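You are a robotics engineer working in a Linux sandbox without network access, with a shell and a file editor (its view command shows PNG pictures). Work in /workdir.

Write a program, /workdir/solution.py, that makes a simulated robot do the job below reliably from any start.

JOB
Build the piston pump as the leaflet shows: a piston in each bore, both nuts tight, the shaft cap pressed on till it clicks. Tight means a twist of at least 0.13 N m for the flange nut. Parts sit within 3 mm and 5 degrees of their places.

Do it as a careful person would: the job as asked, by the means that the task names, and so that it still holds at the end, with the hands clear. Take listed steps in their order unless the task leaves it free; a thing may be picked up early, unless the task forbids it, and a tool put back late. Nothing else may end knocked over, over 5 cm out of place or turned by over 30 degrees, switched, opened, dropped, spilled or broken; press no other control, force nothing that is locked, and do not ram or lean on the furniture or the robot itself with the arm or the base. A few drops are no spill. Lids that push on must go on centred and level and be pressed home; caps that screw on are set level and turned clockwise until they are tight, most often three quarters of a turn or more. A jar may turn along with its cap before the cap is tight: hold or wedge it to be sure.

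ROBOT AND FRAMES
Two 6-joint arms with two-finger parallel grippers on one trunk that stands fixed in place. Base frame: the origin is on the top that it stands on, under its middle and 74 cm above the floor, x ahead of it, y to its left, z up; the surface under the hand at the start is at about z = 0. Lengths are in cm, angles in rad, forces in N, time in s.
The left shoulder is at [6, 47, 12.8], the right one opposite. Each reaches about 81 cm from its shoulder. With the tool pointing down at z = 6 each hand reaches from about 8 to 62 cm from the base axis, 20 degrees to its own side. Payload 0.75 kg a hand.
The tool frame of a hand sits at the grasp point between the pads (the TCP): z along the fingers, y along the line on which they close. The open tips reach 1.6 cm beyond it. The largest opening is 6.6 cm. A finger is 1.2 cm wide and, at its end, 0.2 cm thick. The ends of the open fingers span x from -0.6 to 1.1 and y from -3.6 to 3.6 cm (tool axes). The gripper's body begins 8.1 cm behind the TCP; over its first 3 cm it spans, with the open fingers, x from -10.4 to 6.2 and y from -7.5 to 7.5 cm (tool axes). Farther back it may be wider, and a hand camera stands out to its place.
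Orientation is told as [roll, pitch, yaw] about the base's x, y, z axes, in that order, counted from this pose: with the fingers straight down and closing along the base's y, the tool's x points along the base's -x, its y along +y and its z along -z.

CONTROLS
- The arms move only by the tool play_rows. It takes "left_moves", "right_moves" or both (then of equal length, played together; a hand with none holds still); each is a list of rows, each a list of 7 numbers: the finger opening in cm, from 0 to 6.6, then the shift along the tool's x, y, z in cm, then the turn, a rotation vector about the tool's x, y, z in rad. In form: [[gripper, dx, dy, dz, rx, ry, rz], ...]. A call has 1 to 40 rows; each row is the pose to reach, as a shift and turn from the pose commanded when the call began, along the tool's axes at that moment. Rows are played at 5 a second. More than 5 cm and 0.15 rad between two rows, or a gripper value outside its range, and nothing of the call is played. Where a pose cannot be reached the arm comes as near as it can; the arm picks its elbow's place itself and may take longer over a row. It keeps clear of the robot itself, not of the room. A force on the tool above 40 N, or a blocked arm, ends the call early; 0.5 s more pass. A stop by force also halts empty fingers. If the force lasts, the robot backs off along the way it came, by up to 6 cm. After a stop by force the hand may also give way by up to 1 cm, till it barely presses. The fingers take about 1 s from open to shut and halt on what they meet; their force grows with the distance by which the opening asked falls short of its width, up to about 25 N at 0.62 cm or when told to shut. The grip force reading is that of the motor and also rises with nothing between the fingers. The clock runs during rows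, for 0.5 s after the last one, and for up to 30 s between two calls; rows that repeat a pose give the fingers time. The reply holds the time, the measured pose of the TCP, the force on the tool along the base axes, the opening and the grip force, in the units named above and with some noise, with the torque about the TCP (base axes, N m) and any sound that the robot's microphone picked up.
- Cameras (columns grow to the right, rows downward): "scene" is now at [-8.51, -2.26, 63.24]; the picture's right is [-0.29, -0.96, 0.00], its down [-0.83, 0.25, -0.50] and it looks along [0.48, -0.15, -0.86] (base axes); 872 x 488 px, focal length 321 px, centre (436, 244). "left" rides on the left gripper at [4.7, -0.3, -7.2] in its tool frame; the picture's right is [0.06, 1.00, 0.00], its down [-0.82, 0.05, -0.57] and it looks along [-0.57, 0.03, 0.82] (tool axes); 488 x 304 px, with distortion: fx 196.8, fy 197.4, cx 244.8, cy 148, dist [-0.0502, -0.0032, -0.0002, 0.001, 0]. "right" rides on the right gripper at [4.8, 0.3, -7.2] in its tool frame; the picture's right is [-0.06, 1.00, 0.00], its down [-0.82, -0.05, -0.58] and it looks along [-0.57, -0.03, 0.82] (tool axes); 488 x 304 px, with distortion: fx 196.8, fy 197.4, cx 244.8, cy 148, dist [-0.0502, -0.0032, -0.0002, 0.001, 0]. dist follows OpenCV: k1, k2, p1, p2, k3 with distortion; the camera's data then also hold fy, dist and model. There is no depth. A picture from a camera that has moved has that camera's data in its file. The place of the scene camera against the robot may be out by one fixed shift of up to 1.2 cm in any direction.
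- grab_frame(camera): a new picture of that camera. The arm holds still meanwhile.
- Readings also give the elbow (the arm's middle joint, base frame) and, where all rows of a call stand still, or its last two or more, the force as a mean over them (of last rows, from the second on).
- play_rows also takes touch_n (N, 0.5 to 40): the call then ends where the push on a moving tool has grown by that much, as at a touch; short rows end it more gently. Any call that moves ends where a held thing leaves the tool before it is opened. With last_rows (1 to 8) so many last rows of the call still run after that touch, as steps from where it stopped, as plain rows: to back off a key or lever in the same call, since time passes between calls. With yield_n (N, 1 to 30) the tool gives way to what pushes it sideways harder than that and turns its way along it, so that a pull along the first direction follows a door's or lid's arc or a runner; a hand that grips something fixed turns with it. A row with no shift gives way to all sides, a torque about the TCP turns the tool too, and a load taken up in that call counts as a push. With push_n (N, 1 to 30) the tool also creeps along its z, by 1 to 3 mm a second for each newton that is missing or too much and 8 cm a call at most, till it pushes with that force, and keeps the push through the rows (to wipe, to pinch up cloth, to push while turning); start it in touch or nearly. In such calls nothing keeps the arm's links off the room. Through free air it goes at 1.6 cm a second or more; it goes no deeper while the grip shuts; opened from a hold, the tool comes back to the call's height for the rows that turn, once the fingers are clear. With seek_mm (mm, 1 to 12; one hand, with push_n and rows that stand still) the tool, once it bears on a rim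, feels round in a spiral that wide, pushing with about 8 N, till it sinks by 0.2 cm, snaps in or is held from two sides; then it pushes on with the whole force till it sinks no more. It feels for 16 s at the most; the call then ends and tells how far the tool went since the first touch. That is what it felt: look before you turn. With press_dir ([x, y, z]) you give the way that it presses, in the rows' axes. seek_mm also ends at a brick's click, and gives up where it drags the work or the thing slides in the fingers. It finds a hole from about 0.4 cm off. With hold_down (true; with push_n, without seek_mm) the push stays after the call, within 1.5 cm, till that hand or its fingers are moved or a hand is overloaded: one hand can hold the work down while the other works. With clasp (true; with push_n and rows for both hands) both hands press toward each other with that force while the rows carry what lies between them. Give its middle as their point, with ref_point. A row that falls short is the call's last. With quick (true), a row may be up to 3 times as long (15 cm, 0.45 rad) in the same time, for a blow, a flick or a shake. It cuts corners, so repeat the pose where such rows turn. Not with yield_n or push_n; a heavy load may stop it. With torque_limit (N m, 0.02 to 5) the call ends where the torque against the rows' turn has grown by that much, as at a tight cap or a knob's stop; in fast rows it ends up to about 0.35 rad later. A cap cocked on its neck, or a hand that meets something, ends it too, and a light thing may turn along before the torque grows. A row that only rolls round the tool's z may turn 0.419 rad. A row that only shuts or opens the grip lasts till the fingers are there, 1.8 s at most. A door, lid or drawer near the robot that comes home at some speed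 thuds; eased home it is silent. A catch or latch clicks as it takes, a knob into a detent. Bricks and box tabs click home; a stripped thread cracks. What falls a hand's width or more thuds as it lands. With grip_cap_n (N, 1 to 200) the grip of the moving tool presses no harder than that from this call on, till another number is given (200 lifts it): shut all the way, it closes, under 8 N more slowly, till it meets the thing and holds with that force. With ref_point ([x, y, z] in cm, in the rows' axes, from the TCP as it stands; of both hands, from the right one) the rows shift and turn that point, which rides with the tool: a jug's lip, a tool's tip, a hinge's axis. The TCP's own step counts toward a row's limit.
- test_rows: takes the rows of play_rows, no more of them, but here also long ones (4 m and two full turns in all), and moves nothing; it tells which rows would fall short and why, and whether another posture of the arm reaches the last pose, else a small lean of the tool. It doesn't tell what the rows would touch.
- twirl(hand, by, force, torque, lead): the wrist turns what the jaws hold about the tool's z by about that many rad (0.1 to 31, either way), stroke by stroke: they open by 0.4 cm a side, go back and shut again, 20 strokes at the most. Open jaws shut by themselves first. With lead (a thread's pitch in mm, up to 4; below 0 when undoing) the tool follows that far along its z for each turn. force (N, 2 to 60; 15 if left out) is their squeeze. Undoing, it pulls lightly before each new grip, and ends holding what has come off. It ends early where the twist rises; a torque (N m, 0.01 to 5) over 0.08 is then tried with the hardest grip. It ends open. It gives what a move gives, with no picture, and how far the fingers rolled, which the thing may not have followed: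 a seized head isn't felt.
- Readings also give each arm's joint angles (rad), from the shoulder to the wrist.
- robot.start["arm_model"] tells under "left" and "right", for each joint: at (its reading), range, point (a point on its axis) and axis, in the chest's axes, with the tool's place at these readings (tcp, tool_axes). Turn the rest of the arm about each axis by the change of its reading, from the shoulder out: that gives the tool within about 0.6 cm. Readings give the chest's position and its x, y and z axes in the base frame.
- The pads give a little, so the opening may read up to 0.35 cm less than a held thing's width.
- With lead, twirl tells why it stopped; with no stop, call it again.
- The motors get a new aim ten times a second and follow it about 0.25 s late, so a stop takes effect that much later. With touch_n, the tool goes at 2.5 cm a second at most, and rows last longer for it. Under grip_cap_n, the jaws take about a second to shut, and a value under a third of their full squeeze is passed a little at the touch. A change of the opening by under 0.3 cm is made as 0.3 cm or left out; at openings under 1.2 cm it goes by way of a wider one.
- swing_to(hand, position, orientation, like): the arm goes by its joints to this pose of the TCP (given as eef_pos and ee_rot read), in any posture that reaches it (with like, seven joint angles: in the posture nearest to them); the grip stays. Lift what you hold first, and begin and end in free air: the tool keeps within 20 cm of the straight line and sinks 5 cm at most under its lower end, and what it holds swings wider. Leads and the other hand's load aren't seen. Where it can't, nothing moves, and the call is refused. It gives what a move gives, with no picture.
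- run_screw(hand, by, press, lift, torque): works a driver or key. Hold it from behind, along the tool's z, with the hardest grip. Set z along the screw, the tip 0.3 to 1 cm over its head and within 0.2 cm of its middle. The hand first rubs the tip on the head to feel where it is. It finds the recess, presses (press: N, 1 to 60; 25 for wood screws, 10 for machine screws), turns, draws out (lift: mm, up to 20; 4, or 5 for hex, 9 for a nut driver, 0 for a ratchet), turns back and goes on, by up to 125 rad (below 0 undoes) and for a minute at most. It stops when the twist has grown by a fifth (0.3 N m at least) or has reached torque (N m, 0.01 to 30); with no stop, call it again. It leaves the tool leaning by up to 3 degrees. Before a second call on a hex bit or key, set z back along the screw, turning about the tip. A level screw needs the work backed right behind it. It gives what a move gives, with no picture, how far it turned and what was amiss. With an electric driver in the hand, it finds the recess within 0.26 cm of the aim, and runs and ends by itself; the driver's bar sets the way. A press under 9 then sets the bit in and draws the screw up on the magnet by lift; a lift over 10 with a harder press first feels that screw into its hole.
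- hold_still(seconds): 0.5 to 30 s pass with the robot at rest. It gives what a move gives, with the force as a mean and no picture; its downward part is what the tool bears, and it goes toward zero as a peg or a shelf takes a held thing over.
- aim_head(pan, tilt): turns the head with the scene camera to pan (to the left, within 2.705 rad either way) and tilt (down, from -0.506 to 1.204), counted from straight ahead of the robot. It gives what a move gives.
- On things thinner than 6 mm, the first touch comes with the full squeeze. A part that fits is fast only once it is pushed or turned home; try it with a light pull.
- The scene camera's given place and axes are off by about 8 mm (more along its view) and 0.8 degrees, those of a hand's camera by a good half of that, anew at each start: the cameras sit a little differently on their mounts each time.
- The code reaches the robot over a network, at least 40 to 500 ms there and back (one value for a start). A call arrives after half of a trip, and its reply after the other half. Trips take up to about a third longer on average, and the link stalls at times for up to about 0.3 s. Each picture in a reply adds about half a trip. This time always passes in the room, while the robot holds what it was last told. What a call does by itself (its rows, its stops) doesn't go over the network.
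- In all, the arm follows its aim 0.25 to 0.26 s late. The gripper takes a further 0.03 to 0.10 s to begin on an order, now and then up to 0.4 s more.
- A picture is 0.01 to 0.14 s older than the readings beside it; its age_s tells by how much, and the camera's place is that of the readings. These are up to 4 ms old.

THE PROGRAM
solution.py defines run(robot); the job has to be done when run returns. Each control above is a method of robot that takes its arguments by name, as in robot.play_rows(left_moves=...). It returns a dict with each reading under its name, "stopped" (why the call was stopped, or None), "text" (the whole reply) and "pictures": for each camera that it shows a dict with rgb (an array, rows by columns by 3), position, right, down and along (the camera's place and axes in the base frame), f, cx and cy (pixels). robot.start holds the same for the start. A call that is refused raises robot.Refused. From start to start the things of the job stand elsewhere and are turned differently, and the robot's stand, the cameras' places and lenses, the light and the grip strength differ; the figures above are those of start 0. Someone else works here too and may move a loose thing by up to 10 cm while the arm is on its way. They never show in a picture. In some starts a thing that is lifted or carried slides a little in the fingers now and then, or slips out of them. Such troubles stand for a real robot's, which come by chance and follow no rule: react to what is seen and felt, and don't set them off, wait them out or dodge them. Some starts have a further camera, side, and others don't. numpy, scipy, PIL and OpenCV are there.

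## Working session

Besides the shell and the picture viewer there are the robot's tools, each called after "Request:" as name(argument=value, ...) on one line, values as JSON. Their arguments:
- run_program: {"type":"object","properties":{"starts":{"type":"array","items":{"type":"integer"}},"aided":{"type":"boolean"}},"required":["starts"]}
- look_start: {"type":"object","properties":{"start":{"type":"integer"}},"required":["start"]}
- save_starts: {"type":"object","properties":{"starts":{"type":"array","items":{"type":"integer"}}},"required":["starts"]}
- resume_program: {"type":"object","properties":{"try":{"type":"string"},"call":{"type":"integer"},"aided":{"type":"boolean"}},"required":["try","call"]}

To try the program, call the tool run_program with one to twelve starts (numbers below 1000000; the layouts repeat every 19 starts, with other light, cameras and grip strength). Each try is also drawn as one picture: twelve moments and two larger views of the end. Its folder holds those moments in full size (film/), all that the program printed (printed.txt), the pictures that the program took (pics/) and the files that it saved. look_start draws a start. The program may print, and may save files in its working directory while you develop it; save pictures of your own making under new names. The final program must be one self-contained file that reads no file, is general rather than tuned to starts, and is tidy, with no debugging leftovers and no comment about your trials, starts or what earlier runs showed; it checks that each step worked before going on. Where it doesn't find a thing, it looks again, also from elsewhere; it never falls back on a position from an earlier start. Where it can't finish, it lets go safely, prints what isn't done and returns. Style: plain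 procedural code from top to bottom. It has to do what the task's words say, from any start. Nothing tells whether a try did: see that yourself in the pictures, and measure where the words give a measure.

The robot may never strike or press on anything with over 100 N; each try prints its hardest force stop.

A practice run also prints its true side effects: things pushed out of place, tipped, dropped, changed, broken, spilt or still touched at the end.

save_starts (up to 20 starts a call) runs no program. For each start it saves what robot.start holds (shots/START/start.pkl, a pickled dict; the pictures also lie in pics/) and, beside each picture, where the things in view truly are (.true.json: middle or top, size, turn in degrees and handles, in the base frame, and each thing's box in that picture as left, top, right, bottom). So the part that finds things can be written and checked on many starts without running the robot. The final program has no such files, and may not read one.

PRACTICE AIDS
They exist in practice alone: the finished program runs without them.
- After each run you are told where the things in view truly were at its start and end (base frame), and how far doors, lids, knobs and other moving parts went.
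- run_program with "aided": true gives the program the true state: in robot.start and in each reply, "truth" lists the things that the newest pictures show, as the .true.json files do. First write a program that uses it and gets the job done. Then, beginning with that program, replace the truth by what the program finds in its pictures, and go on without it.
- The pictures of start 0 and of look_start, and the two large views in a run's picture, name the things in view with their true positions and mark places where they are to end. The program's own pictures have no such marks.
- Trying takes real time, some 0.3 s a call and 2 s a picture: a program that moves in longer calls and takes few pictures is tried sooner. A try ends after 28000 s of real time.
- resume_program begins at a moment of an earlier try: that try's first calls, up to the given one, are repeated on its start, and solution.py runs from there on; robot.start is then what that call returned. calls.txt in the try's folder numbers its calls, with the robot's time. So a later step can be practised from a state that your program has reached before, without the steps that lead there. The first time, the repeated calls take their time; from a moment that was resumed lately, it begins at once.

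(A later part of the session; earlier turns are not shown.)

```bash
cd /workdir/dev; cat src/e_plan.py
```

```text
# ---------------------------------------------------------------- planning grips and ways

TIP = np.array([0.37, 0, 1.63])
TILTS = (0, 0.15, 0.3, 0.45, 0.6)
FAR_TILTS = (*TILTS, 0.75, 0.9)
NEAR_TILTS = (0, 0.15, -0.15, 0.3, -0.3, 0.45, -0.45)
RIGHTING_TILTS = (-0.7, 0.85, -0.85, 1.0)
SPINS = np.arange(ROUND) * TURN / ROUND
SAFE_HEIGHT = 12.5


def hull_points(opening):
    """Points all over the gripper, in the tool's frame."""
    points = [grid(np.linspace(-3, 3, 5), np.linspace(-7.5, 7.5, 13), (-8.1, -11)),
              grid((-10.8, -8, -5.5), (-2.5, 0, 2.5), (-10.2, -12.5, -15)), grid((6.6, 4), (-1.5, 1.5), (-7.2, -10)),
              grid((-3, 3), (-3, 3), (-14, -17, -20, -23))]
    for back in (0, 0.5, 1, 1.7, 2.5, 3.3, 4.2, 5.2, 6.2, 7.4, 8.6):
        across = np.linspace(max(-0.122 - 0.366 * back, -2.5), 0.875 + 0.197 * back, 3 + int(back / 2))
        for side in (1, -1):
            points.append(grid(across, side * (opening / 2 + np.array([0.1 * back, 0.21 + 0.44 * back])), (TIP[2] - back,)))
    return np.vstack(points)


def held_points(hand):
    name = ARMS[hand]['held']
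    return moved(BODIES[name]['pose'], edges_of(name, np.array([99, 0, 0]))[::3, :3])


def obstacles(without=()):
    """The solids of all things that stand in the room, with the table and the robot's own column and feet."""
    names = [name for name in BODIES if name not in without and BODIES[name]['parent'] not in HANDS]
    fixed = solid([(0, 0, 1, 0)]) + rod(5.5, 0, 3) + rod(3.5, 0, 70, -1)
    for arm in ARMS.values():
        fixed += rod(10.5, 0, 5, *arm['shoulder'][:2]) + rod(7.5, 0, 17, *arm['shoulder'][:2])
    return np.concatenate([pieces_of(fixed, 'solid'), solids_of(names, np.eye(4))])


def clearance(points, solids):
    middle = points.mean(0)
    near = (solids[..., :3] @ middle - solids[..., 3]).max(1) < norm(points - middle, axis=1).max() + 4
    solids = solids[near].astype(np.float32)
    gaps = points.astype(np.float32) @ solids[..., :3].reshape(-1, 3).T - solids[..., 3].ravel()
    return gaps.reshape(len(points), -1, FACES).max(2).min(initial=4)


def arm_clearance(hand, q):
    """How far the forearm stays from the leaflet, the only thing that is tall enough to be in its way."""
    if 'leaflet' not in BODIES:
        return 4
    points = links(hand, q)[1]
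    return clearance(np.linspace(points[2], points[3], 8), solids_of(['leaflet'], np.eye(4)) + (0, 0, 0, 3))


def is_lying(pose):
    return lean_of(pose) > 1


def grip_on(name, source, spin, tilt):
    """The tool's pose in the frame of the part that it grips. The fingertips stay off the table."""
    pinch, depth = part_of(name).pinch, part_of(name).depth
    if is_lying(source):
        depth = 0.4
    elif source[2, 3] < 1 or not BODIES[name]['parent']:
        depth = min(depth, pinch - 0.08)
    if kind_of(name) == 'nut':
        spin, pinch = spin + TURN / 12, pinch + 0.3 * abs(tilt) * (not is_lying(source))
    return tool_pose((0, 0, pinch), spin, tilt) @ frame((0, 0, depth) - TIP)


def crowding(hand, tool):
    """By how many cm the hand is nearer to its own shoulder than the robot allows. Its wide side needs more room, and
    low down so do fingers that point outward."""
    outward = np.array([*polar(1, bearing_from(hand, tool[:3, 3])), 0])
    wide, pointing, low = abs(outward @ tool[:3, 1]), outward @ tool[:3, 2], np.clip((9 - tool[2, 3]) / 5, 0, 1)
    needed = 12.8 + 3.7 * wide + low * (1.5 + 1.6 * wide + max(22 * pointing, 5.5 * pointing))
    return max(0, needed - range_from(hand, tool[:3, 3]))


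def awkwardness(hand, tool, rise, points, solids, slant=0.1):
    """The cost of working at a pose and straight above it: infinite if it is out of reach, if something is in the way or
    if the jaws slant too much. A pose at which something has just gone wrong costs more."""
    postures = [motor_angles(hand, raised(tool, height)) for height in (0, rise)]
    if not all(in_range(q, 0.06) for q in postures) or abs(tool[2, 1]) > slant:
        return np.inf
    gap = min(clearance(moved(raised(tool, height), points), solids) for height in (0, rise / 2, rise))
    cramped = clearance(moved(tool, points[points[:, 2] < -2]), solids)
    if gap < -0.05 or min(arm_clearance(hand, q) for q in postures) < 0.5:
        return np.inf
    failures = sum(norm(twist(inv(tool) @ other) * (0.1, 0.1, 0.1, 1, 1, 1)) < 0.4 for other in STATE['shunned'])
    return (4 * max(0, 0.5 - gap) + 2 * max(0, 1.5 - cramped) + 3 * max(0, 1.0 - postures[1][2]) + 6 * crowding(hand, tool)
            + 0.15 * postures[0][5] ** 2 + 0.3 * abs(postures[0][3]) + 1.5 * failures)


def strain(name, hand, tool):
    """By how many cm a heavy part is too far out for the shoulder to raise it with ease."""
    return max(0, range_from(hand, moved(tool, np.array([0, 0, -11]))) - 52) * (name in ('barrel', 'housing'))


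def easiest(choices, rise, opening, without, slant=0.1):
    """Of several lists of tool poses, the one that is easiest for one of the hands, with that hand."""
    solids, points = obstacles(without), hull_points(opening)
    costs = [(max(awkwardness(hand, tool, rise, points, solids, slant) + 8 * abs(tool[2, 1]) for tool in tools)
              + 4 * lean_of(tools[0] @ POINTING_DOWN) + 0.5 * (hand != STATE['busy']), hand, tools)
             for hand in HANDS for tools in choices]
    cost, hand, tools = min(costs, key=lambda choice: choice[0])
    if cost == np.inf:
        raise Mishap(without[0])
    return hand, tools


def plan_move(name, source, seat):
    """The best way to take a part from a pose to a seat: the cost, the hand, the grip and the part's turn on the seat."""
    part, goal, rise = part_of(name), raised(seat_pose(seat), seat.release), headroom(name, seat) - seat.release + 2.6
    solids, points = obstacles([name]), hull_points(part.opening)
    lift = max(4, part.height - part.pinch + 3.3)
    turns = np.subtract.outer(np.arange(ROUND), np.arange(ROUND)) % (ROUND // part.symmetry)
    # A nut is best held by its flats, and the housing so that its ears do not hide the base from the camera.
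    likings = {'nut': np.where(np.arange(ROUND) % 7, 2.5, 0), 'housing': 0.8 * np.abs(np.cos(SPINS))}
    liking = likings.get(None if is_lying(source) else kind_of(name), 0 * SPINS)
    best = np.inf, None, None, None
    near = min(range_from(hand, source[:3, 3]) for hand in HANDS) < 18
    for tilt in RIGHTING_TILTS if is_lying(source) else NEAR_TILTS if near else TILTS if seat.carrier else FAR_TILTS:
        # Tilted backward, the camera looks down along a slim part and can no longer tell where its foot is.
        tilting = abs(tilt) * (2 if tilt > 0 or is_lying(source) else 12 if kind_of(name) in SLIM else 3)
        for hand in HANDS if best[0] > tilting else ():
            grips = [grip_on(name, source, spin, tilt) for spin in SPINS]
            taking = liking + [awkwardness(hand, source @ grip, lift, points, solids) + 0.4 * strain(name, hand, source @ grip)
                               for grip in grips]
            if min(taking) < best[0]:
                putting = [awkwardness(hand, goal @ grip, rise, points, solids) + 0.3 * strain(name, hand, goal @ grip) ** 2
                           if strain(name, hand, goal @ grip) < 3.5 else np.inf for grip in grips]
                costs = np.where((turns == 0) | (kind_of(name) == 'nut'), np.add.outer(taking, putting), np.inf) + tilting
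                take, put = np.unravel_index(costs.argmin(), costs.shape)
                if costs[take, put] < best[0]:
                    best = costs[take, put], hand, grips[take], upright(yaw=SPINS[put] - SPINS[take])
    return best


def within_reach(hand, tool):
    """Joint angles for a pose; where it is too far or too high, with the fingers tilted away from the shoulder."""
    across = np.array([*polar(1, bearing_from(hand, tool[:3, 3]) - TURN / 4), 0])
    for tilt in np.arange(0, 1.2, 0.05):
        q = motor_angles(hand, frame(tool[:3, 3], across * tilt) @ frame(-tool[:3, 3]) @ tool)
        if in_range(q, 0.08):
            break
    return np.clip(q, LOWEST + 0.08, HIGHEST - 0.08)


def through(postures):
    legs = [np.linspace(a, b, 2 + int(np.abs(b - a).max() / 0.04))[1:] for a, b in zip(postures, postures[1:])]
    return np.vstack([postures[0], *legs])


def way_to(hand, tool):
    """The lowest way to a pose that is clear of everything. A long way also passes over all that may have been moved."""
    arm = ARMS[hand]
    points, solids = hull_points(max(arm['opening'], arm['width'])), obstacles()
    if arm['held']:
        points = np.vstack([points, held_points(hand)])
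    ends = pose_of(hand), tool
    lowest = 0 if norm((ends[0] - tool)[:2, 3]) < 5 else SAFE_HEIGHT + moved(tool, np.zeros(3))[2] - moved(tool, points)[:, 2].min()
    ways = []
    for height in [lowest] + [height for height in (12, 16, 20, 25, 31, 38, 45) if height > lowest]:
        for pull in (0, 0.35):
            vias = []
            for end in ends:
                inward = (arm['shoulder'] - end[:3, 3]) * (1, 1, 0) * pull * (range_from(hand, end[:3, 3]) > 34)
                high = raised(end, max(0, height - end[2, 3]))
                vias.append([within_reach(hand, high), within_reach(hand, frame(inward) @ high)])
            path = through([arm['q'], *vias[0], *vias[1][::-1], within_reach(hand, tool)])
            tools = [true_tool(hand, q) for q in path]
            away = [min(norm(pose[:3, 3] - end[:3, 3]) for end in ends) for pose in tools]
            spare = min(min(clearance(moved(pose, points), solids), arm_clearance(hand, q)) - min(2.0, 0.3 * distance)
                        for pose, q, distance in zip(tools, path, away))
            if spare > 0:
                return path
            ways.append((spare, path))
    return max(ways, key=lambda way: way[0])[1]


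def travel(hand, tool):
    """Goes from one pose in free air to another, after the other arm has made room."""
    arm, other = ARMS[hand], HANDS[hand == 'left']
    if STATE['busy'] == other:
        park(other)
    STATE['busy'] = hand
    for _ in range(3):
        get_in_step(hand)
        path = way_to(hand, tool)
        follow(hand, timed(hand, path, 3.0))
        short = norm((true_tool(hand, path[-1]) - pose_of(hand))[:3, 3])
        if short < 1.8:
            return
        arm['in step'] = False
        slide(hand, raised(pose_of(hand), 2))
    if short > 5:
        raise Stuck(f'the {hand} arm is blocked')


def heave(hand):
    """Raises a part that is too heavy for the shoulder so far out: the elbow lifts it and the wrist draws it in first."""
    arm = ARMS[hand]
    for _ in range(24):
        q = arm['command'].copy()
        q[[1, 2, 4]] = arm['q'][1] - 0.09, max(0.35, 1.75 - 1.6 * arm['q'][1]), min(q[4] + 0.22, 2.08)
        send(hand, np.linspace(arm['command'], q, 5)[1:])
        if arm['q'][1] < 0.55:
            break
    arm['in step'] = False


def park(hand):
    travel(hand, tool_pose(ARMS[hand]['shoulder'] * (1, 1, 0) + (26, 0, 36), 0))
    STATE['busy'] = None


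# ---------------------------------------------------------------- fine moves
# Small moves stick and jerk. A dive from above, with shoulder, elbow and wrist all sliding, misses its aim by much the
# same amount each time, so the miss is learned and trimmed away. After a dive the arm creeps on downward, smoothly.

def miss(hand, goal, point):
    """How far a point that rides with the tool is from where the goal would have it."""
    return moved(goal, point) - moved(pose_of(hand), point)


def lift_angles(hand, q, point):
    """The change of the joints that lifts a point of the tool straight up by 1 cm."""
    tool, points, axes = links(hand, q)
    motion = np.cross(axes, moved(tool, point) - points)
    change = np.array([0, -0.6, -1, 0, 0, 0])
    change[[0, 4]] = np.linalg.solve(motion[[0, 4], :2].T, -(change @ motion)[:2])
    return change / (change @ motion)[2]


def use_trim(hand, *place):
    """Goes on with the trim that was learned at this place."""
    arm = ARMS[hand]
    arm['trim'] = arm['trims'].setdefault(place, {'angles': np.zeros(6), 'dives': 0})
    arm['trim']['dives'] = min(arm['trim']['dives'], 2)


def dive(hand, goal, point, height=2.2, learn=True):
    """Comes down onto a pose from this height above it."""
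    get_in_step(hand)
    arm, end = ARMS[hand], motor_angles(hand, goal)
    trim, lift = arm['trim'], lift_angles(hand, end, point)
    way = np.where(np.abs(lift) > 0.001, np.sign(lift), 0).astype(int)
    up, down = leads(hand, end)[[1 + way, 1 - way], np.arange(6)] + trim['angles']
    top = end + height * lift
    rising = timed(hand, straight(hand, pose_of(hand), true_tool(hand, top)), 1.3)
    falling = np.linspace(top, end, 2 + int(max(1, height / 0.8)))
    send(hand, [*(rising + up), top + up, *(falling + down)])
    if learn and arm['in step']:
        trim['dives'] += 1
        trim['angles'] = np.clip(trim['angles'] + (end - arm['q']) / min(trim['dives'], 3), -0.03, 0.03)


def line_up(hand, goal, point, tolerance, height=2.2):
    """Dives onto a pose again and again until a point of the tool is where it should be."""
    for attempt in range(7):
        dive(hand, goal, point, height)
        if norm(miss(hand, goal, point) * (1, 1, 0.5)) < tolerance * (1 + attempt / 5):
            return True
    return False


def lower(hand, goal, speed=0.6):
    """Goes on straight down to a pose."""
    return follow(hand, timed(hand, straight(hand, pose_of(hand), goal), speed), ARMS[hand]['trim']['angles'])


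def push_down(hand, goal, point, overshoot):
    """Goes down to a pose in steps and makes up for the arm's lag. The soft arm pushes with some 9 N for each cm that
    it is asked to go beyond what stops it, so the overshoot limits the force. Gives the height that is left."""
    aside, lag, stalls, height, clicks = np.zeros(3), 0, 0, -miss(hand, goal, point)[2], STATE['clicks']
    for _ in range(30):
        wanted = max(0, height - 0.8)
        depth = min(overshoot, height - wanted + lag)
        reply = lower(hand, frame(aside) @ raised(goal, height - depth), 0.4)
        off = miss(hand, goal, point)
        gained, height = height + off[2], -off[2]
        stalls = stalls + 1 if gained < 0.05 else 0
        if height < 0.03 or stalls and depth == overshoot or stalls > 2 and height < 0.3:
            break
        if reply['stopped'] or STATE['clicks'] > clicks:
            break
        aside = np.clip(aside + 0.6 * off * (gained > 0.1), -0.3, 0.3) * (1, 1, 0)
        lag = np.clip(lag + 0.6 * (height - wanted) + 0.2 * (wanted == 0), 0, overshoot)
    return height


def sway(hand, width):
    """Swings the arm this far to either side, so that a ring which bears lightly on a rim can find its way in."""
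    arm = ARMS[hand]
    swing = (width / range_from(hand, pose_of(hand)[:3, 3]) + LEAD[1, 0]) * np.eye(6)[0]
    send(hand, [arm['command'] + share * swing for share in np.interp(np.arange(1, 23), (0, 5, 15, 22), (0, 1, -1, 0.4))])


def wait(seconds):
    return note(STATE['robot'].hold_still(seconds=seconds))
```

```bash
cd /workdir/dev; cat src/f_search.py
```

```text
# ---------------------------------------------------------------- looking round

# Places to look from: distance from the shoulder, and angle toward the middle.
LOOKOUTS = ((24, 15), (24, 55), (24, 90), (40, 62), (42, 38), (42, 14))
MORE_LOOKOUTS = ((38, 85), (30, 115), (30, -20), (52, 55), (54, 25))
HIGH = 36
FLAT = (0.3, 0.3, 0.05, 0.015, 0.015, 0.1)
LEANING = (0.4, 0.4, 0.8, 0.15, 0.15, 0.1)
LEANS = {'valve plate': (0, 0.35, 0.7), 'retainer': (0, 0.35, 0.7), 'thrust plate': (0, 0.35, 0.7),
         'piston': (1.51, 1.2), 'shaft': (TURN / 4, 1.3)}


def lookout(hand, distance, degrees):
    shoulder = ARMS[hand]['shoulder']
    heading = -np.sign(shoulder[1]) * np.radians(degrees)
    position = (*shoulder[:2] + polar(min(distance, 42), heading), HIGH)
    return tool_pose(position, heading, np.clip((distance - 30) / 45, 0, 0.55))


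def look_at(point, height, turn=0.0):
    """Takes a picture of a place from about this high over it, with the hand that has the better view."""
    solids, points, choices = obstacles(), hull_points(OPEN), []
    for hand in HANDS:
        heading = bearing_from(hand, point) + turn
        for back, tilt, more in grid(np.arange(-3, 37, 3), TILTS, (0, 8)):
            tool = tool_pose(point + (*polar(-back, heading), height + more), heading, tilt)
            _, down, ahead = moved(inv(tool @ MOUNTS[hand]), point)
            cost = 0.1 * np.hypot(down, ahead) + 4 * abs(np.arctan2(down, ahead) + 0.2) + tilt + 0.4 * (hand != STATE['busy'])
            if not choices or cost < min(choices, key=lambda choice: choice[0])[0]:
                choices.append((cost + awkwardness(hand, tool, 0, points, solids), hand, tool))
    _, hand, tool = min(choices, key=lambda choice: choice[0])
    ARMS[hand]['opening'] = OPEN
    travel(hand, tool)
    return look(hand)


def views_of_leads(names, tried):
    """Closer pictures of the places where something like these things was seen, while the things are missing."""
    while True:
        leads = [(merit, name, *point) for merit, name, point in STATE['leads']
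                 if name in names and name not in BODIES and not is_near(point, tried, 5) and not is_taken(point, name)]
        if not leads or len(tried) > 11:
            return
        _, name, *point = max(leads)
        tried.append(np.array(point))
        yield look_at(tried[-1], 24 if name in PAINTED else 16)


def views_round(point, names):
    """Pictures of a place and its surroundings, and then of all the table."""
    tried = []
    for offset in ((0, 0), (9, 0), (-9, 0), (0, 12), (0, -12)) if point is not None else ():
        yield look_at(point * (1, 1, 0) + (*offset, 0), 24)
        yield from views_of_leads(names, tried)
    for hand in sorted(HANDS, key=lambda hand: hand != STATE['busy']):
        for place in MORE_LOOKOUTS + LOOKOUTS:
            yield from views_of_leads(names, tried)
            travel(hand, lookout(hand, *place))
            yield look(hand)


def unexplained(view, height):
    """The view without the edges of known things, and without all that stands higher than this or hides it."""
    size, eye = view['valid'].shape, pose_of(view['camera'])[:3, 3]
    points = on_plane(view, np.mgrid[1.5:size[0]:4, 1.5:size[1]:4][::-1].reshape(2, -1).T, height)
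    solids = np.concatenate([obstacles()[1:], solids_of([view['hand'] + ' fingers'], np.eye(4))])
    free = in_work_area(points) & (norm((points - eye)[:, :2], axis=1) < 1.3 * eye[2])
    free &= ~np.concatenate([hidden(some, eye, solids, 0, 0.1) for some in np.array_split(points, 8)])
    mask = cv2.resize(free.reshape(-1, int(np.ceil((size[1] - 1.5) / 4))).astype(np.uint8), size[::-1])
    for name in filter(shape_of, BODIES):
        edges, pose = visible_edges(view, name)[0], relative(name, view['camera'])[0]
        edges = np.vstack([edges, edges - (0, 0, 1.2 * (name in PAINTED), 0, 0, 0)])
        dashes = np.stack([project(view, moved(pose, edges[:, :3] + reach * edges[:, 3:])) for reach in (-0.45, 0.45)], 1)
        cv2.polylines(mask, dashes.round().astype(np.int32), False, 0, 3)
    return {**view, 'fields': {0: view['fields'][0] * mask[..., None]}}


def corners_of(name):
    return np.vstack(pieces_of(shape_of_kind(name), 'edge'))[:, :3]


def leaning(name, lean):
    """A part's pose when it leans this much with its middle over the origin, and the edges that it then shows from above."""
    pose = frame(rotation=(0, lean, 0)) @ upright(z=-part_of(name).height / 2)
    place_body(name, None, pose, np.zeros(6))
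    eye = moved(inv(pose), np.array([0, 0, 50]))
    edges, own = edges_of(name, eye), solids_of([name], pose)
    drop_body(name)
    pose = raised(pose, -moved(pose, corners_of(name))[:, 2].min())
    edges = edges[~hidden(edges[:, :3], eye, own, 0.08, -0.01)]
    edges = carried(pose, edges if lean > 1 else circles_of(edges))
    edges = edges[np.abs(edges[:, 5]) < 0.8]
    gaps, spread = norm(edges[:, None, :2] - edges[:, :2], axis=2), [0]
    while len(spread) < 45 and gaps[spread].min(0).max() > 0.2:
        spread.append(gaps[spread].min(0).argmax())
    return pose, edges[spread]


def yellowness(colours):
    return (colours[..., 0] - colours[..., 2]) / (colours[..., 0] + colours[..., 2] + 20)


def piston_colours(view, pose, spots):
    """From 0 to 1: how clearly the picture shows a white streak that ends in a brass head at each spot."""
    marks = moved(pose, np.vstack([grid((0,), (0, -1, 1), (0.4, 1.2, 2.0, 2.8)), (0, 0, 3.8), (0, 0, 4.4)]))
    image = cv2.GaussianBlur(view['image'], (0, 0), 1.0)
    colours = np.concatenate([sample(image, project(view, seen_at(view, marks, some)))
                              for some in np.array_split(spots, 1 + len(spots) // 9000)])
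    white = colours[:, :12].min(2).reshape(-1, 3, 4)
    streak = np.clip((white[:, 0] - white[:, 1:].max(1)) / 45, -1, 1).mean(1)
    return np.clip(streak, 0, 1) * np.clip(yellowness(colours[:, 12:]).mean(1) / 0.42, 0, 1) ** 2


def facing(view, lean, spots):
    """From 0 to 1: how well a leaning part would face the camera at each spot. Seen edge on, any line would do for it."""
    foot, top = seen_at(view, np.array([(0, 0, 0), about_y(lean * (lean < 1))[:, 2]]), spots).transpose(1, 0, 2)
    return np.clip(((foot - top) * foot).sum(1) / norm(foot, axis=1) * 5 - 2.8, 0, 1)


def fallen_guesses(view, name, near=None):
    """Poses in which a part may have come to rest, the likeliest first."""
    found = []
    for heights in ((0, 1.2), (3, 4)):
        bare = unexplained(view, heights[-1] + 0.7)
        busy = cv2.blur((norm(bare['fields'][0], axis=2) > 0.7).astype(np.float32), (19, 19))[::2, ::2] > 0.12
        for lean in LEANS.get(kind_of(name), (0, 0.4, TURN / 4)):
            pose, edges = leaning(name, lean)
            yaws = np.arange(0, TURN, TURN / (28 if lean > 1 else 10)) if lean else [0]
            for height in heights:
                points = on_plane(view, 2 * np.argwhere(busy)[:, ::-1], height + edges[:, 2].mean()) - (0, 0, edges[:, 2].mean())
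                points = points if near is None else points[norm((points - near)[:, :2], axis=1) < 3.5]
                if not len(points):
                    continue
                spots = np.c_[np.repeat(points, len(yaws), 0), np.tile(yaws, len(points))]
                likeness = piston_colours(view, pose, spots) if kind_of(name) == 'piston' else facing(view, lean, spots)
                spots, likeness = spots[likeness > 0.2], likeness[likeness > 0.2]
                scores = agreement(bare, edges, spots, 1.0) * np.sqrt(likeness)
                for _ in range(4):
                    if scores.max(initial=0) > 0.12:
                        spot = spots[scores.argmax()]
                        found.append((scores.max() - 0.02 * height - 0.05 * abs(np.sin(2 * lean)), upright(*spot) @ pose))
                        scores[norm(spots[:, :2] - spot[:2], axis=1) < 1.5] = 0
    return sorted(found, key=lambda guess: -guess[0])


def middle_of(name, pose):
    return moved(pose, np.array([0, 0, part_of(name).height / 2]))


def about_middle(name, doubt):
    pose = pose_of(name)
    return about(inv(pose) @ frame(middle_of(name, pose)), doubt)


def enter_fallen(name, pose, doubt):
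    place_body(name, None, pose, np.full(6, 1e-3))
    loosen(name, about_middle(name, doubt))
    loosen(name, (0, 0, 0, 0, 0, 0.1 * (part_of(name).symmetry < ROUND)))


def could_rest(name, pose):
    """Whether a fitted pose is near the seat that it was tried on, or else on something and not inside it."""
    if BODIES[name]['parent']:
        return abs((pose - pose_of(name))[2, 3]) < 0.7
    return -0.35 < clearance(moved(pose, corners_of(name)), obstacles([name])) < 0.7


def choose_place(view, name, places, least):
    """Enters a part that is missing at the likeliest of some places, if the picture shows it at any of them.
    Each place is a function that enters the part, with its arguments and a weight."""
    best, bar, before = None, 7, evidence(view)
    for weight, place, *arguments in places:
        place(name, *arguments)
        found = best_fit(view, name)
        if found['merit'] > least and found['share'] > 0.25:
            score = weight * (evidence_with(view, name, found) - before)
            if score > bar and could_rest(name, pose_of(view['camera']) @ found['pose']):
                best, bar = (place, arguments, found), score + 2
        drop_body(name)
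    if best:
        place, arguments, found = best
        place(name, *arguments)
        take_in(name, view['camera'], found['pose'], found['cov'])
    return best is not None


def splines(view, end):
    """How much one end of the lying shaft (-1 its foot, 1 its top) looks splined: more streaky than the plain part next
    to it, and with another gleam."""
    pose = inv(camera_of(view)) @ pose_of('shaft')
    across = np.cross(pose[:3, 2], middle_of('shaft', pose))
    offsets = np.outer(np.linspace(-0.6, 0.6, 13), across / norm(across))
    outer, inner = (sample(view['image'].mean(2), project(view, moved(pose, axis)[:, None] + offsets)).mean(0)
                    for axis in (grid((0,), (0,), 5.4 + end * reach + np.linspace(-0.4, 0.4, 5)) for reach in (3.7, 1.9)))
    step = min(np.abs(outer[2:-2] - inner[k:k + 9]).mean() for k in range(5))
    return step + 2 * (np.abs(np.diff(outer, 2)).mean() - np.abs(np.diff(inner, 2)).mean())


def orient_shaft(views):
    if sum(splines(view, 1) - splines(view, -1) for view in views) > 0:
        enter_fallen('shaft', pose_of('shaft') @ frame((0, 0, 10.8), (np.pi, 0, 0)), FLAT)


def find_fallen(view, name, point):
    """Enters a part that lies near a point in a close picture: flat on what is under it, or else leaning anyhow."""
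    edges = np.vstack(pieces_of(shape_of_kind(name), 'edge'))
    edges, guesses, flat, askew = edges[edges[:, 2] > 0], fallen_guesses(view, name, point), [], []
    for score, pose in guesses[:10]:
        spun = [pose @ upright(yaw=spin) for spin in np.arange(0, TURN / part_of(name).symmetry, 0.08)]
        pose = max(spun, key=lambda turned: agreement(view, carried(turned, edges), np.zeros((1, 4)), 1.0)[0])
        if score > 0.6 * guesses[0][0]:
            askew.append((0.7 if kind_of(name) in SLIM else 0.9, enter_fallen, pose, LEANING))
            if abs(np.sin(2 * lean_of(pose))) < 0.2 and abs(clearance(moved(pose, corners_of(name)), obstacles())) < 0.3:
                flat.append((1, enter_fallen, pose, FLAT))
    return choose_place(view, name, flat + askew, 0.42)


def hunt(view, name, tried):
    """Looks for a part that has fallen. It counts as found when two close pictures from different sides agree."""
    for score, pose in fallen_guesses(view, name)[:20]:
        point = middle_of(name, pose)
        if score > 0.25 and not is_near(point, tried, 3):
            tried.append(point)
            views = []
            for turn in (0, 0.9, -0.9):
                views.append(look_at(point, 8, turn))
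                survey(views[-1])
                if name in BODIES and track(views[-1], name, about_middle(name, FLAT if kind_of(name) in SLIM else LEANING)):
                    if name == 'shaft':
                        orient_shaft(views)
                    return True
                lose(name)
                if not find_fallen(views[-1], name, point):
                    break
    lose(name)
    return False


def shows_brass(view, seat):
    """In outline, the head of a piston that is home hardly differs from its empty hole. In colour it does."""
    head = moved(relative(seat.carrier, view['camera'])[0] @ seat.pose, grid((-0.25, 0.25), (-0.25, 0.25), (4.7,)))
    colours = sample(view['image'], project(view, head)[None])[0]
    return yellowness(colours).min() > 0.15 and colours[:, 0].min() > 80


def find_on_seat(view, name, seat, home=False):
    """Looks for a part that is home or, unless it must be, at any height on the way there. Near the top it may lean."""
    if name in BODIES:
        lose(name)
    refit_round(view, seat)
    top = seat.gate - 0.3
    places = [(1, place_body, seat.carrier, seat.pose, SEATED)]
    for height in () if home else np.linspace(0, top, 1 + int(np.ceil(top)))[1:]:
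        doubt = GUIDED if seat.release and height < top else PERCHED
        places.append((0.8, place_body, seat.carrier, raised(seat.pose, height), doubt))
    if not choose_place(view, name, places, 0.4) and kind_of(name) == 'piston' and shows_brass(view, seat):
        place_body(name, seat.carrier, seat.pose, SEATED)
    return name in BODIES


def rack_of(name):
    return next((rack for rack, parts in RACKS.items() if name in parts), None)


def vacancies(name):
    """The places on a part's rack that are made for its kind and are not known to be taken."""
    rack = rack_of(name)
    taken = [BODIES[other]['pose'][:3, 3] for other in children(rack)]
    return [frame(position) for other, position in RACKS[rack].items()
            if kind_of(other) == kind_of(name) and not is_near(np.array(position), taken, 1)]


def find(name, seat=None, doubtful=()):
    """Finds a thing that is missing: one that was not seen yet, was moved, or has fallen. Doubtful places come last."""
    rack, last, tried = rack_of(name), STATE['last_seen'].get(name), list(doubtful)
    if seat and last is not None and is_near(last, [seat_pose(seat)[:3, 3]], 5):
        top = seat_pose(seat)[:3, 3] + (0, 0, part_of(name).height)
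        if any(find_on_seat(look_at(top, seat.gate + 4, turn), name, seat) for turn in (0, 0.8)):
            return
    for view in views_round(last, (name, rack)):
        survey(view)
        if name in BODIES:
            return
        if rack in BODIES and choose_place(view, name, [(1, place_body, rack, pose, IN_RACK) for pose in vacancies(name)], 0.55):
            return
        if (rack in BODIES or name not in (*STATE['stock'], *PAINTED)) and hunt(view, name, tried):
            STATE['stock'].discard(name)
            return
    if not doubtful:
        raise Stuck(f'the {name} was not found')
    find(name, seat)


def look_round():
    """Finds the base, the racks, the loose parts and the leaflet."""
    views = []
    for hand in HANDS:
        fit(view_of(hand, STATE['robot'].start['pictures'][hand]), hand + ' fingers')
        start = pose_of(hand)
        rising = [within_reach(hand, raised(start, height)) for height in np.linspace(0, max(1, HIGH - start[2, 3]), 6)[1:]]
        follow(hand, timed(hand, through([ARMS[hand]['q'], *rising, motor_angles(hand, lookout(hand, 26, 0))]), 3.0))
        get_in_step(hand)
    for hand in HANDS:
        for place in LOOKOUTS:
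            follow(hand, timed(hand, through([ARMS[hand]['q'], motor_angles(hand, lookout(hand, *place))]), 3.0))
            views.append(look(hand))
            survey(views[-1])
        follow(hand, timed(hand, through([ARMS[hand]['q'], motor_angles(hand, lookout(hand, 26, 0))]), 3.0))
    if 'base' not in BODIES:
        find('base')
        views.append(look_at(pose_of('base')[:3, 3], 30))
    face_base(views)
    find_leaflet(views)
    for name in LANDMARKS:
        if name not in BODIES:
            find(name)
```

```bash
cd /workdir/dev; cat src/g_work.py
```

```text
# ---------------------------------------------------------------- taking and putting

IN_GRIP = np.array([0.05, 0.03, 0.06, 0.012, 0.03, 0.015])
SAGGED = (0.03, 0.03, 0.6, 0.005, 0.005, 0.005)
SLID = (0.03, 0.03, 2.0, 0.01, 0.01, 0.01)
SLIPPED = (0.3, 0.03, 0.5, 0.02, 0.2, 0.06)
IN_PLACE = np.array([0.05, 0.05, 0.03, 0.008, 0.008, 0.03])
ASKEW = (0.25, 0.25, 0.4, 0.08, 0.08, 0.1)
PLAY = {'shaft': (0.5, 0.5, 1, 2.5, 2.5, 1), 'piston': (1.5, 1.5, 2, 8, 8, 0.1), 'nut': (1, 1, 2, 3, 3, 3)}
# How far the loose parts of the pump may shift whenever it is touched.
WOBBLE = {'barrel': (0.025, 0.025, 0, 0, 0, 0.015), 'retainer': (0.025, 0.025, 0, 0.004, 0.004, 0.06),
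          'shaft': (0.025, 0.025, 0, 0.005, 0.005, 0.015)}
# How far a part is pushed past what stops it. A harder push would turn the thin plates in the fingers.
OVERSHOOT = {'valve plate': 0.7, 'thrust plate': 0.7, 'piston': 1.15, 'bearing': 2.6, 'nut': 0.8, 'cap': 2.0}
SOCKETS = {'piston rack': 1.8, 'shaft rack': 2.8}
# Where to aim, try after try, ahead and aside of a seat: the camera tells least well how far ahead a part is.
RETRIES = ((0, 0), (-0.1, 0), (0.1, 0), (0, 0.1), (0, -0.1), (-0.2, 0), (0.2, 0))
# A place for a part: what carries it, its pose on that, the height over it at which it meets the first rim, and the
# height at which it is let go if it is then pressed or screwed home.
Seat = namedtuple('Seat', 'carrier pose gate release', defaults=[0])


def resting_pose(name):
    pose = pose_of(name)
    return pose if lean_of(pose) > 0.12 else levelled(pose)


def seat_pose(seat):
    return levelled(pose_of(seat.carrier)) @ seat.pose


def off_seat(name, seat):
    return inv(seat.pose) @ relative(name, seat.carrier)[0]


def on_pump(name):
    return name in BODIES and BODIES[name]['parent'] in ('base', 'barrel')


def refit_round(view, seat):
    """Fits what carries a seat, and on the pump also the parts that guide the next ones."""
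    if seat.carrier in RACKS:
        track(view, seat.carrier, NUDGED)
    else:
        guides = 'retainer' if on_pump('retainer') else 'collar', 'barrel', 'shaft', 'housing'
        for name in ('base', *filter(on_pump, guides)):
            fit(view, name, 0.5)


def loosen_pump():
    for name in filter(on_pump, WOBBLE):
        loosen(name, WOBBLE[name])


def check_place(hand, name):
    """Makes sure that a part still stands where it was seen."""
    view, parent = look(hand), BODIES[name]['parent']
    fit(view, hand + ' fingers')
    if parent in RACKS and visible_edges(view, parent)[1] > 0.2 and not track(view, parent, NUDGED):
        raise Mishap(parent)
    if not track(view, name, NUDGED * (0.4 if parent else 1)) and not has_toppled(name):
        raise Mishap(name)


def check_hold(name, share, seat=None):
    """Sees how a part sits in the fingers, and where it is against its seat."""
    view, pose = look(BODIES[name]['parent']), pose_of(name)
    if seat:
        refit_round(view, seat)
    pads = inv(BODIES[name]['pose']) @ frame(TIP - (0, 0, part_of(name).depth))
    loosen(name, about(pads, IN_GRIP * share))
    shifts = [about(inv(pose) @ frame(pose[:3, 3]), SAGGED), about(pads, SLIPPED)]
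    return track(view, name, *shifts, *[SLID] * (name == 'shaft'))


def take(name, hand, grip):
    arm, part = ARMS[hand], part_of(name)

    def above(height):
        return raised(resting_pose(name) @ grip, height)
    clear = 1.3 if is_lying(pose_of(name)) else part.height - part.pinch + part.depth
    arm['opening'], STATE['aimed'] = part.opening, above(0)
    # A tilted hand has to stand back to see the part.
    height, pointing = max(clear + 3.2, SAFE_HEIGHT - moved(above(0), TIP)[2]), above(0)[:3, 2]
    back = max(0, height / -pointing[2] - 4 / (norm(pointing[:2]) + 1e-6)) * (above(0)[2, 0] < 0)
    travel(hand, frame(pointing * (-back, -back, 0)) @ above(height))
    check_place(hand, name)
    if back:
        travel(hand, above(clear + 3.2))
    use_trim(hand, 'take', BODIES[name]['parent'] or name)
    dive(hand, above(clear + 1.0), TIP)
    check_place(hand, name)
    line_up(hand, above(0.08), TIP, 0.11, max(2.2, clear + 1))
    set_grip(hand, 0)
    if abs(arm['width'] + 0.1 - part.width) > 0.33:
        raise Mishap(name)
    held = inv(pose_of(hand)) @ pose_of(name)
    place_body(name, hand, frame((0, -moved(held, np.array([0, 0, part.pinch]))[1], 0)) @ held, np.zeros(6))
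    arm['held'] = name
    STATE['stock'].discard(name)
    if strain(name, hand, pose_of(hand)) > 2.5:
        heave(hand)
    else:
        slide(hand, raised(pose_of(hand), 4.0), 1.0)
    check_hold(name, 1)


def aim(name, seat, height):
    """The tool's pose that holds a part this high over its seat, in line with what guides it there."""
    pose = raised(seat_pose(seat), height)
    if seat.carrier == 'barrel' and on_pump('shaft'):
        shaft = pose_of('shaft')
        pose[:2, 3] = (shaft[:3, 3] + shaft[:3, 2] * min(10.8, pose[2, 3] - shaft[2, 3]))[:2]
    elif seat.carrier == 'barrel' and name == 'retainer':
        pose[:2, 3] = pose_of('collar')[:2, 3]
    elif seat.carrier == 'barrel' and kind_of(name) == 'piston':
        holes = moved(pose_of('retainer'), np.array([(*polar(BORE_CIRCLE, k * TURN / 7), 0.4) for k in range(7)]))
        pose[:2, 3] += 0.7 * (holes[norm(holes - pose[:3, 3], axis=1).argmin()] - pose[:3, 3])[:2]
    return pose @ inv(BODIES[name]['pose'])


def foot_of(name):
    return BODIES[name]['pose'][:3, 3]


def retainer_tilt(name):
    """The retainer rocks on its collar under the lightest touch, so its tilt tells when a piston bears on it."""
    view, cov = look(BODIES[name]['parent']), STATE['cov'].copy()
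    x, y = relative(name, 'retainer')[0][:2, 3]
    pivot = upright(yaw=np.arctan2(y, x)) @ upright(1.49)
    loosen('retainer', about(pivot, (0.04, 0.04, 0.005, 0.02, 0.1, 0.03)))
    found = best_fit(view, 'retainer')
    STATE['cov'] = cov
    if found['merit'] < 0.4:
        return 1.0
    return twist(inv(relative('retainer', view['camera'])[0] @ pivot) @ found['pose'] @ pivot)[4]


def stand_piston(name, seat):
    """Sets a piston's foot into the mouth of its hole. The arm's own creep does the last millimetres."""
    hand, goal = BODIES[name]['parent'], aim(name, seat, seat.release)
    outward = np.array([*polar(0.2, bearing_from(hand, goal[:3, 3])), 1])
    line_up(hand, frame(0.3 * outward) @ goal, foot_of(name), 0.055)
    for _ in range(10):
        height = -miss(hand, goal, foot_of(name))[2]
        if height < -0.06 or height < 0.14 and retainer_tilt(name) > 0.03:
            break
        wait(np.clip((height - 0.1) * 20, 1, 4))


def has_entered(name, seat, lean):
    """Whether a part is on its seat, or far enough in to be pressed or screwed home."""
    off = off_seat(name, seat)
    highest = max(seat.release + 0.33, min(seat.gate - 0.55, seat.release + 2.4) if seat.release else 0)
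    return norm(off[:2, 3]) < 0.4 + 0.04 * (seat.pose @ off)[2, 3] and off[2, 3] < highest and lean_of(off) < lean


def insert(name, seat):
    """Lines a part up over the first rim on its way, dives through it and goes on down."""
    hand, bottom, gripped = BODIES[name]['parent'], max(seat.release, 0.1), BODIES[name]['pose']
    # The arm gives way forward under load. That frees a ring that was aimed short, and jams one that went too far.
    short = 0 if kind_of(name) == 'piston' else 0.035
    for attempt, (ahead, aside) in enumerate(RETRIES):
        offset = frame(about_z(bearing_from(hand, pose_of(name)[:3, 3])) @ (ahead - short, aside, 0))
        line_up(hand, offset @ aim(name, seat, seat.gate + 0.3), foot_of(name), 0.07 if seat.gate else 0.3)
        dive(hand, offset @ aim(name, seat, max(seat.gate - 0.6, bottom - 0.05)), foot_of(name), learn=False)
        if off_seat(name, seat)[2, 3] > bottom + 0.1 and name == 'retainer':
            sway(hand, 0.16)
        elif off_seat(name, seat)[2, 3] > bottom + 0.1:
            overshoot = OVERSHOOT.get(kind_of(name), 1.2) * (1 + 0.08 * attempt)
            push_down(hand, offset @ aim(name, seat, bottom), foot_of(name), overshoot)
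        sure = check_hold(name, 0.5) or off_seat(name, seat)[2, 3] < bottom + 0.2
        if sure and has_entered(name, seat, 0.15):
            return
        slide(hand, raised(pose_of(hand), seat.gate + 1.2 - off_seat(name, seat)[2, 3]), 1.0)
        get_in_step(hand)
        loosen_pump()
        if not check_hold(name, 1, seat) or lean_of(inv(gripped) @ BODIES[name]['pose']) > 0.3:
            break
    raise Mishap(name)


def let_go(hand, opening, rise):
    ARMS[hand]['held'] = None
    set_grip(hand, opening)
    slide(hand, raised(pose_of(hand), rise), 1.0)


def headroom(name, seat):
    """How high over its seat a part has to come in: the housing passes over the whole shaft."""
    return 12.4 if name == 'housing' and seat.carrier else seat.gate


def check_rest(hand, name, seat):
    """Sees how a part has come to rest."""
    view = look(hand)
    if seat.carrier:
        fit(view, 'base' if on_pump(name) else seat.carrier, 0.5)
    seen = track(view, name, ASKEW)
    refit_round(view, seat)
    return seen and off_seat(name, seat)[2, 3] > -0.5


def put(name, seat):
    hand, entry = BODIES[name]['parent'], headroom(name, seat)
    STATE['aimed'] = None
    travel(hand, aim(name, seat, entry + 3.0))
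    check_hold(name, 0.25, seat)
    STATE['aimed'] = aim(name, seat, seat.release)
    use_trim(hand, 'put', kind_of(name), seat.carrier)
    dive(hand, aim(name, seat, entry + 0.9), foot_of(name))
    check_hold(name, 0 if kind_of(name) == 'piston' else 0.25, seat)
    if entry > seat.gate:
        lower(hand, aim(name, seat, seat.gate + 1.0), 0.6)
        check_hold(name, 0.25, seat)
    if kind_of(name) == 'piston' and seat.release > seat.gate - 0.5:
        stand_piston(name, seat)
    else:
        insert(name, seat)
    height = max(seat.release, off_seat(name, seat)[2, 3] - 0.15) if seat.release else 0
    doubt = IN_PLACE * PLAY.get(kind_of(name), 1) if seat.carrier else (0.3, 0.3, 0.02, 0.002, 0.002, 0.05)
    place_body(name, seat.carrier, raised(seat.pose, height), doubt)
    part = part_of(name)
    let_go(hand, part.opening, part.height - part.pinch + 3)
    loosen_pump()
    seen = seat.release or check_rest(hand, name, seat)
    if entry - height > 4.5:
        slide(hand, raised(pose_of(hand), entry - height - 2), 1.0)
    if not seen:
        raise Mishap(name)


def carry(name, seat):
    """Takes a part to a seat with one hand, if one can reach both. Tells whether it could."""
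    cost, hand, grip, turn = plan_move(name, resting_pose(name), seat)
    if cost < np.inf:
        take(name, hand, grip)
        put(name, seat._replace(pose=seat.pose @ turn))
    return cost < np.inf


def free_spots(name):
    """Poses on the table with room round them. Those that are roomy and near to both arms come first."""
    solids, corners, spots = obstacles([name])[1:], corners_of(name)[::3], []
    for position in grid(np.arange(14, 57, 3), np.arange(-42, 43, 3), (0,)):
        for yaw in (0, TURN / 4) if part_of(name).symmetry == 2 else (0,):
            spot = upright(*position, yaw)
            room = clearance(moved(spot, corners), solids)
            if norm(position) > 20 and room > 1.5:
                spots.append((max(range_from(hand, position) for hand in HANDS) - 4 * room, spot))
    return [spot for _, spot in sorted(spots, key=lambda spot: spot[0])]


def hand_over(name, seat):
    """Stands a part on the table, at the place from which it is taken on to its seat most easily. Tells whether it could."""
    ways = []
    for spot in free_spots(name):
        cost = plan_move(name, resting_pose(name), Seat(None, spot, 0))[0]
        cost += plan_move(name, spot, seat)[0] if cost < np.inf else 0
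        ways += [(cost, spot)] if cost < np.inf else []
        if len(ways) == 6:
            break
    return bool(ways) and carry(name, Seat(None, min(ways, key=lambda way: way[0])[1], 0))


def stand_up(name, seat):
    """Stands a part up that has toppled: a slim one in its socket, any other on the table.
    Where it lies too awkwardly for that, it is first laid down in the open."""
    rack, source = rack_of(name), pose_of(name)
    if kind_of(name) not in SLIM and hand_over(name, seat):
        lose(name)
    elif kind_of(name) not in SLIM or rack not in BODIES or not carry(name, Seat(rack, vacancies(name)[0], SOCKETS[rack])):
        tools = [[source @ grip_on(name, source, spin, tilt)] for spin in SPINS for tilt in (-1.9, -1.6, -1.3, 1.3, 1.6, 1.9)]
        hand, (tool,) = easiest(tools, 4, part_of(name).opening, [name])
        take(name, hand, inv(source) @ tool)
        recover(name)


def set_down(hand):
    """Sets what a hand holds on the table, as upright as the arm can hold it."""
    name, here = ARMS[hand]['held'], pose_of(hand)[:3, 3]
    solids, points = obstacles([name]), np.vstack([hull_points(ARMS[hand]['width'] + 1), held_points(hand)])
    tools = [tool_pose(spot[:3, 3], bearing_from(hand, spot[:3, 3]), tilt)
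             for spot in free_spots(name)[::2] for tilt in (*FAR_TILTS, -0.3, -0.6, -0.8)]
    tools = [raised(tool, 0.1 - moved(tool, points)[:, 2].min()) for tool in tools]
    tool = min(tools, key=lambda tool: awkwardness(hand, tool, 3, points, solids) + 0.03 * norm(tool[:3, 3] - here)
               + 6 * lean_of(tool @ BODIES[name]['pose']))
    travel(hand, raised(tool, 4))
    use_trim(hand, 'set down')
    push_down(hand, tool, TIP, 0.7)


def recover(name):
    """Gets the hand clear after a mishap, and forgets the thing that it happened to."""
    hand = STATE['busy'] or 'left'
    if STATE['aimed'] is not None:
        STATE['shunned'], STATE['aimed'] = STATE['shunned'] + [STATE['aimed']], None
    if ARMS[hand]['held'] and not has_let_slip(hand):
        try:
            set_down(hand)
        except Mishap:
            pass
    lose(name)
    if name in STATE['stock'] and rack_of(name):
        STATE['stock'].discard(name)
        lose(rack_of(name))
    let_go(hand, max(ARMS[hand]['opening'], min(OPEN, ARMS[hand]['width'] + 1.2)), 4.0)
    loosen_pump()


def is_seated(name, seat):
    turn = wrapped(yaw_of(off_seat(name, seat)), TURN / part_of(name).symmetry)
    turned = name in ('valve plate', 'retainer') and abs(turn) > 0.08
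    return on_pump(name) and not turned and has_entered(name, seat, 0.2 if kind_of(name) == 'piston' else 0.09)


def install(name, seat):
    """Brings a part to its seat, from wherever it is or gets to."""
    STATE['shunned'], finds = [], []
    for _ in range(10):
        try:
            if name not in BODIES:
                find(name, seat, [place for k, place in enumerate(finds) if is_near(place, finds[:k], 2)])
                finds += [] if BODIES[name]['parent'] else [middle_of(name, pose_of(name))]
            if is_seated(name, seat):
                return
            if is_lying(pose_of(name)):
                stand_up(name, seat)
            elif not carry(name, seat) and not hand_over(name, seat):
                raise Mishap(name)
        except Mishap as mishap:
            recover(mishap.args[0])
    raise Stuck(f'the {name} could not be brought to its place')
```

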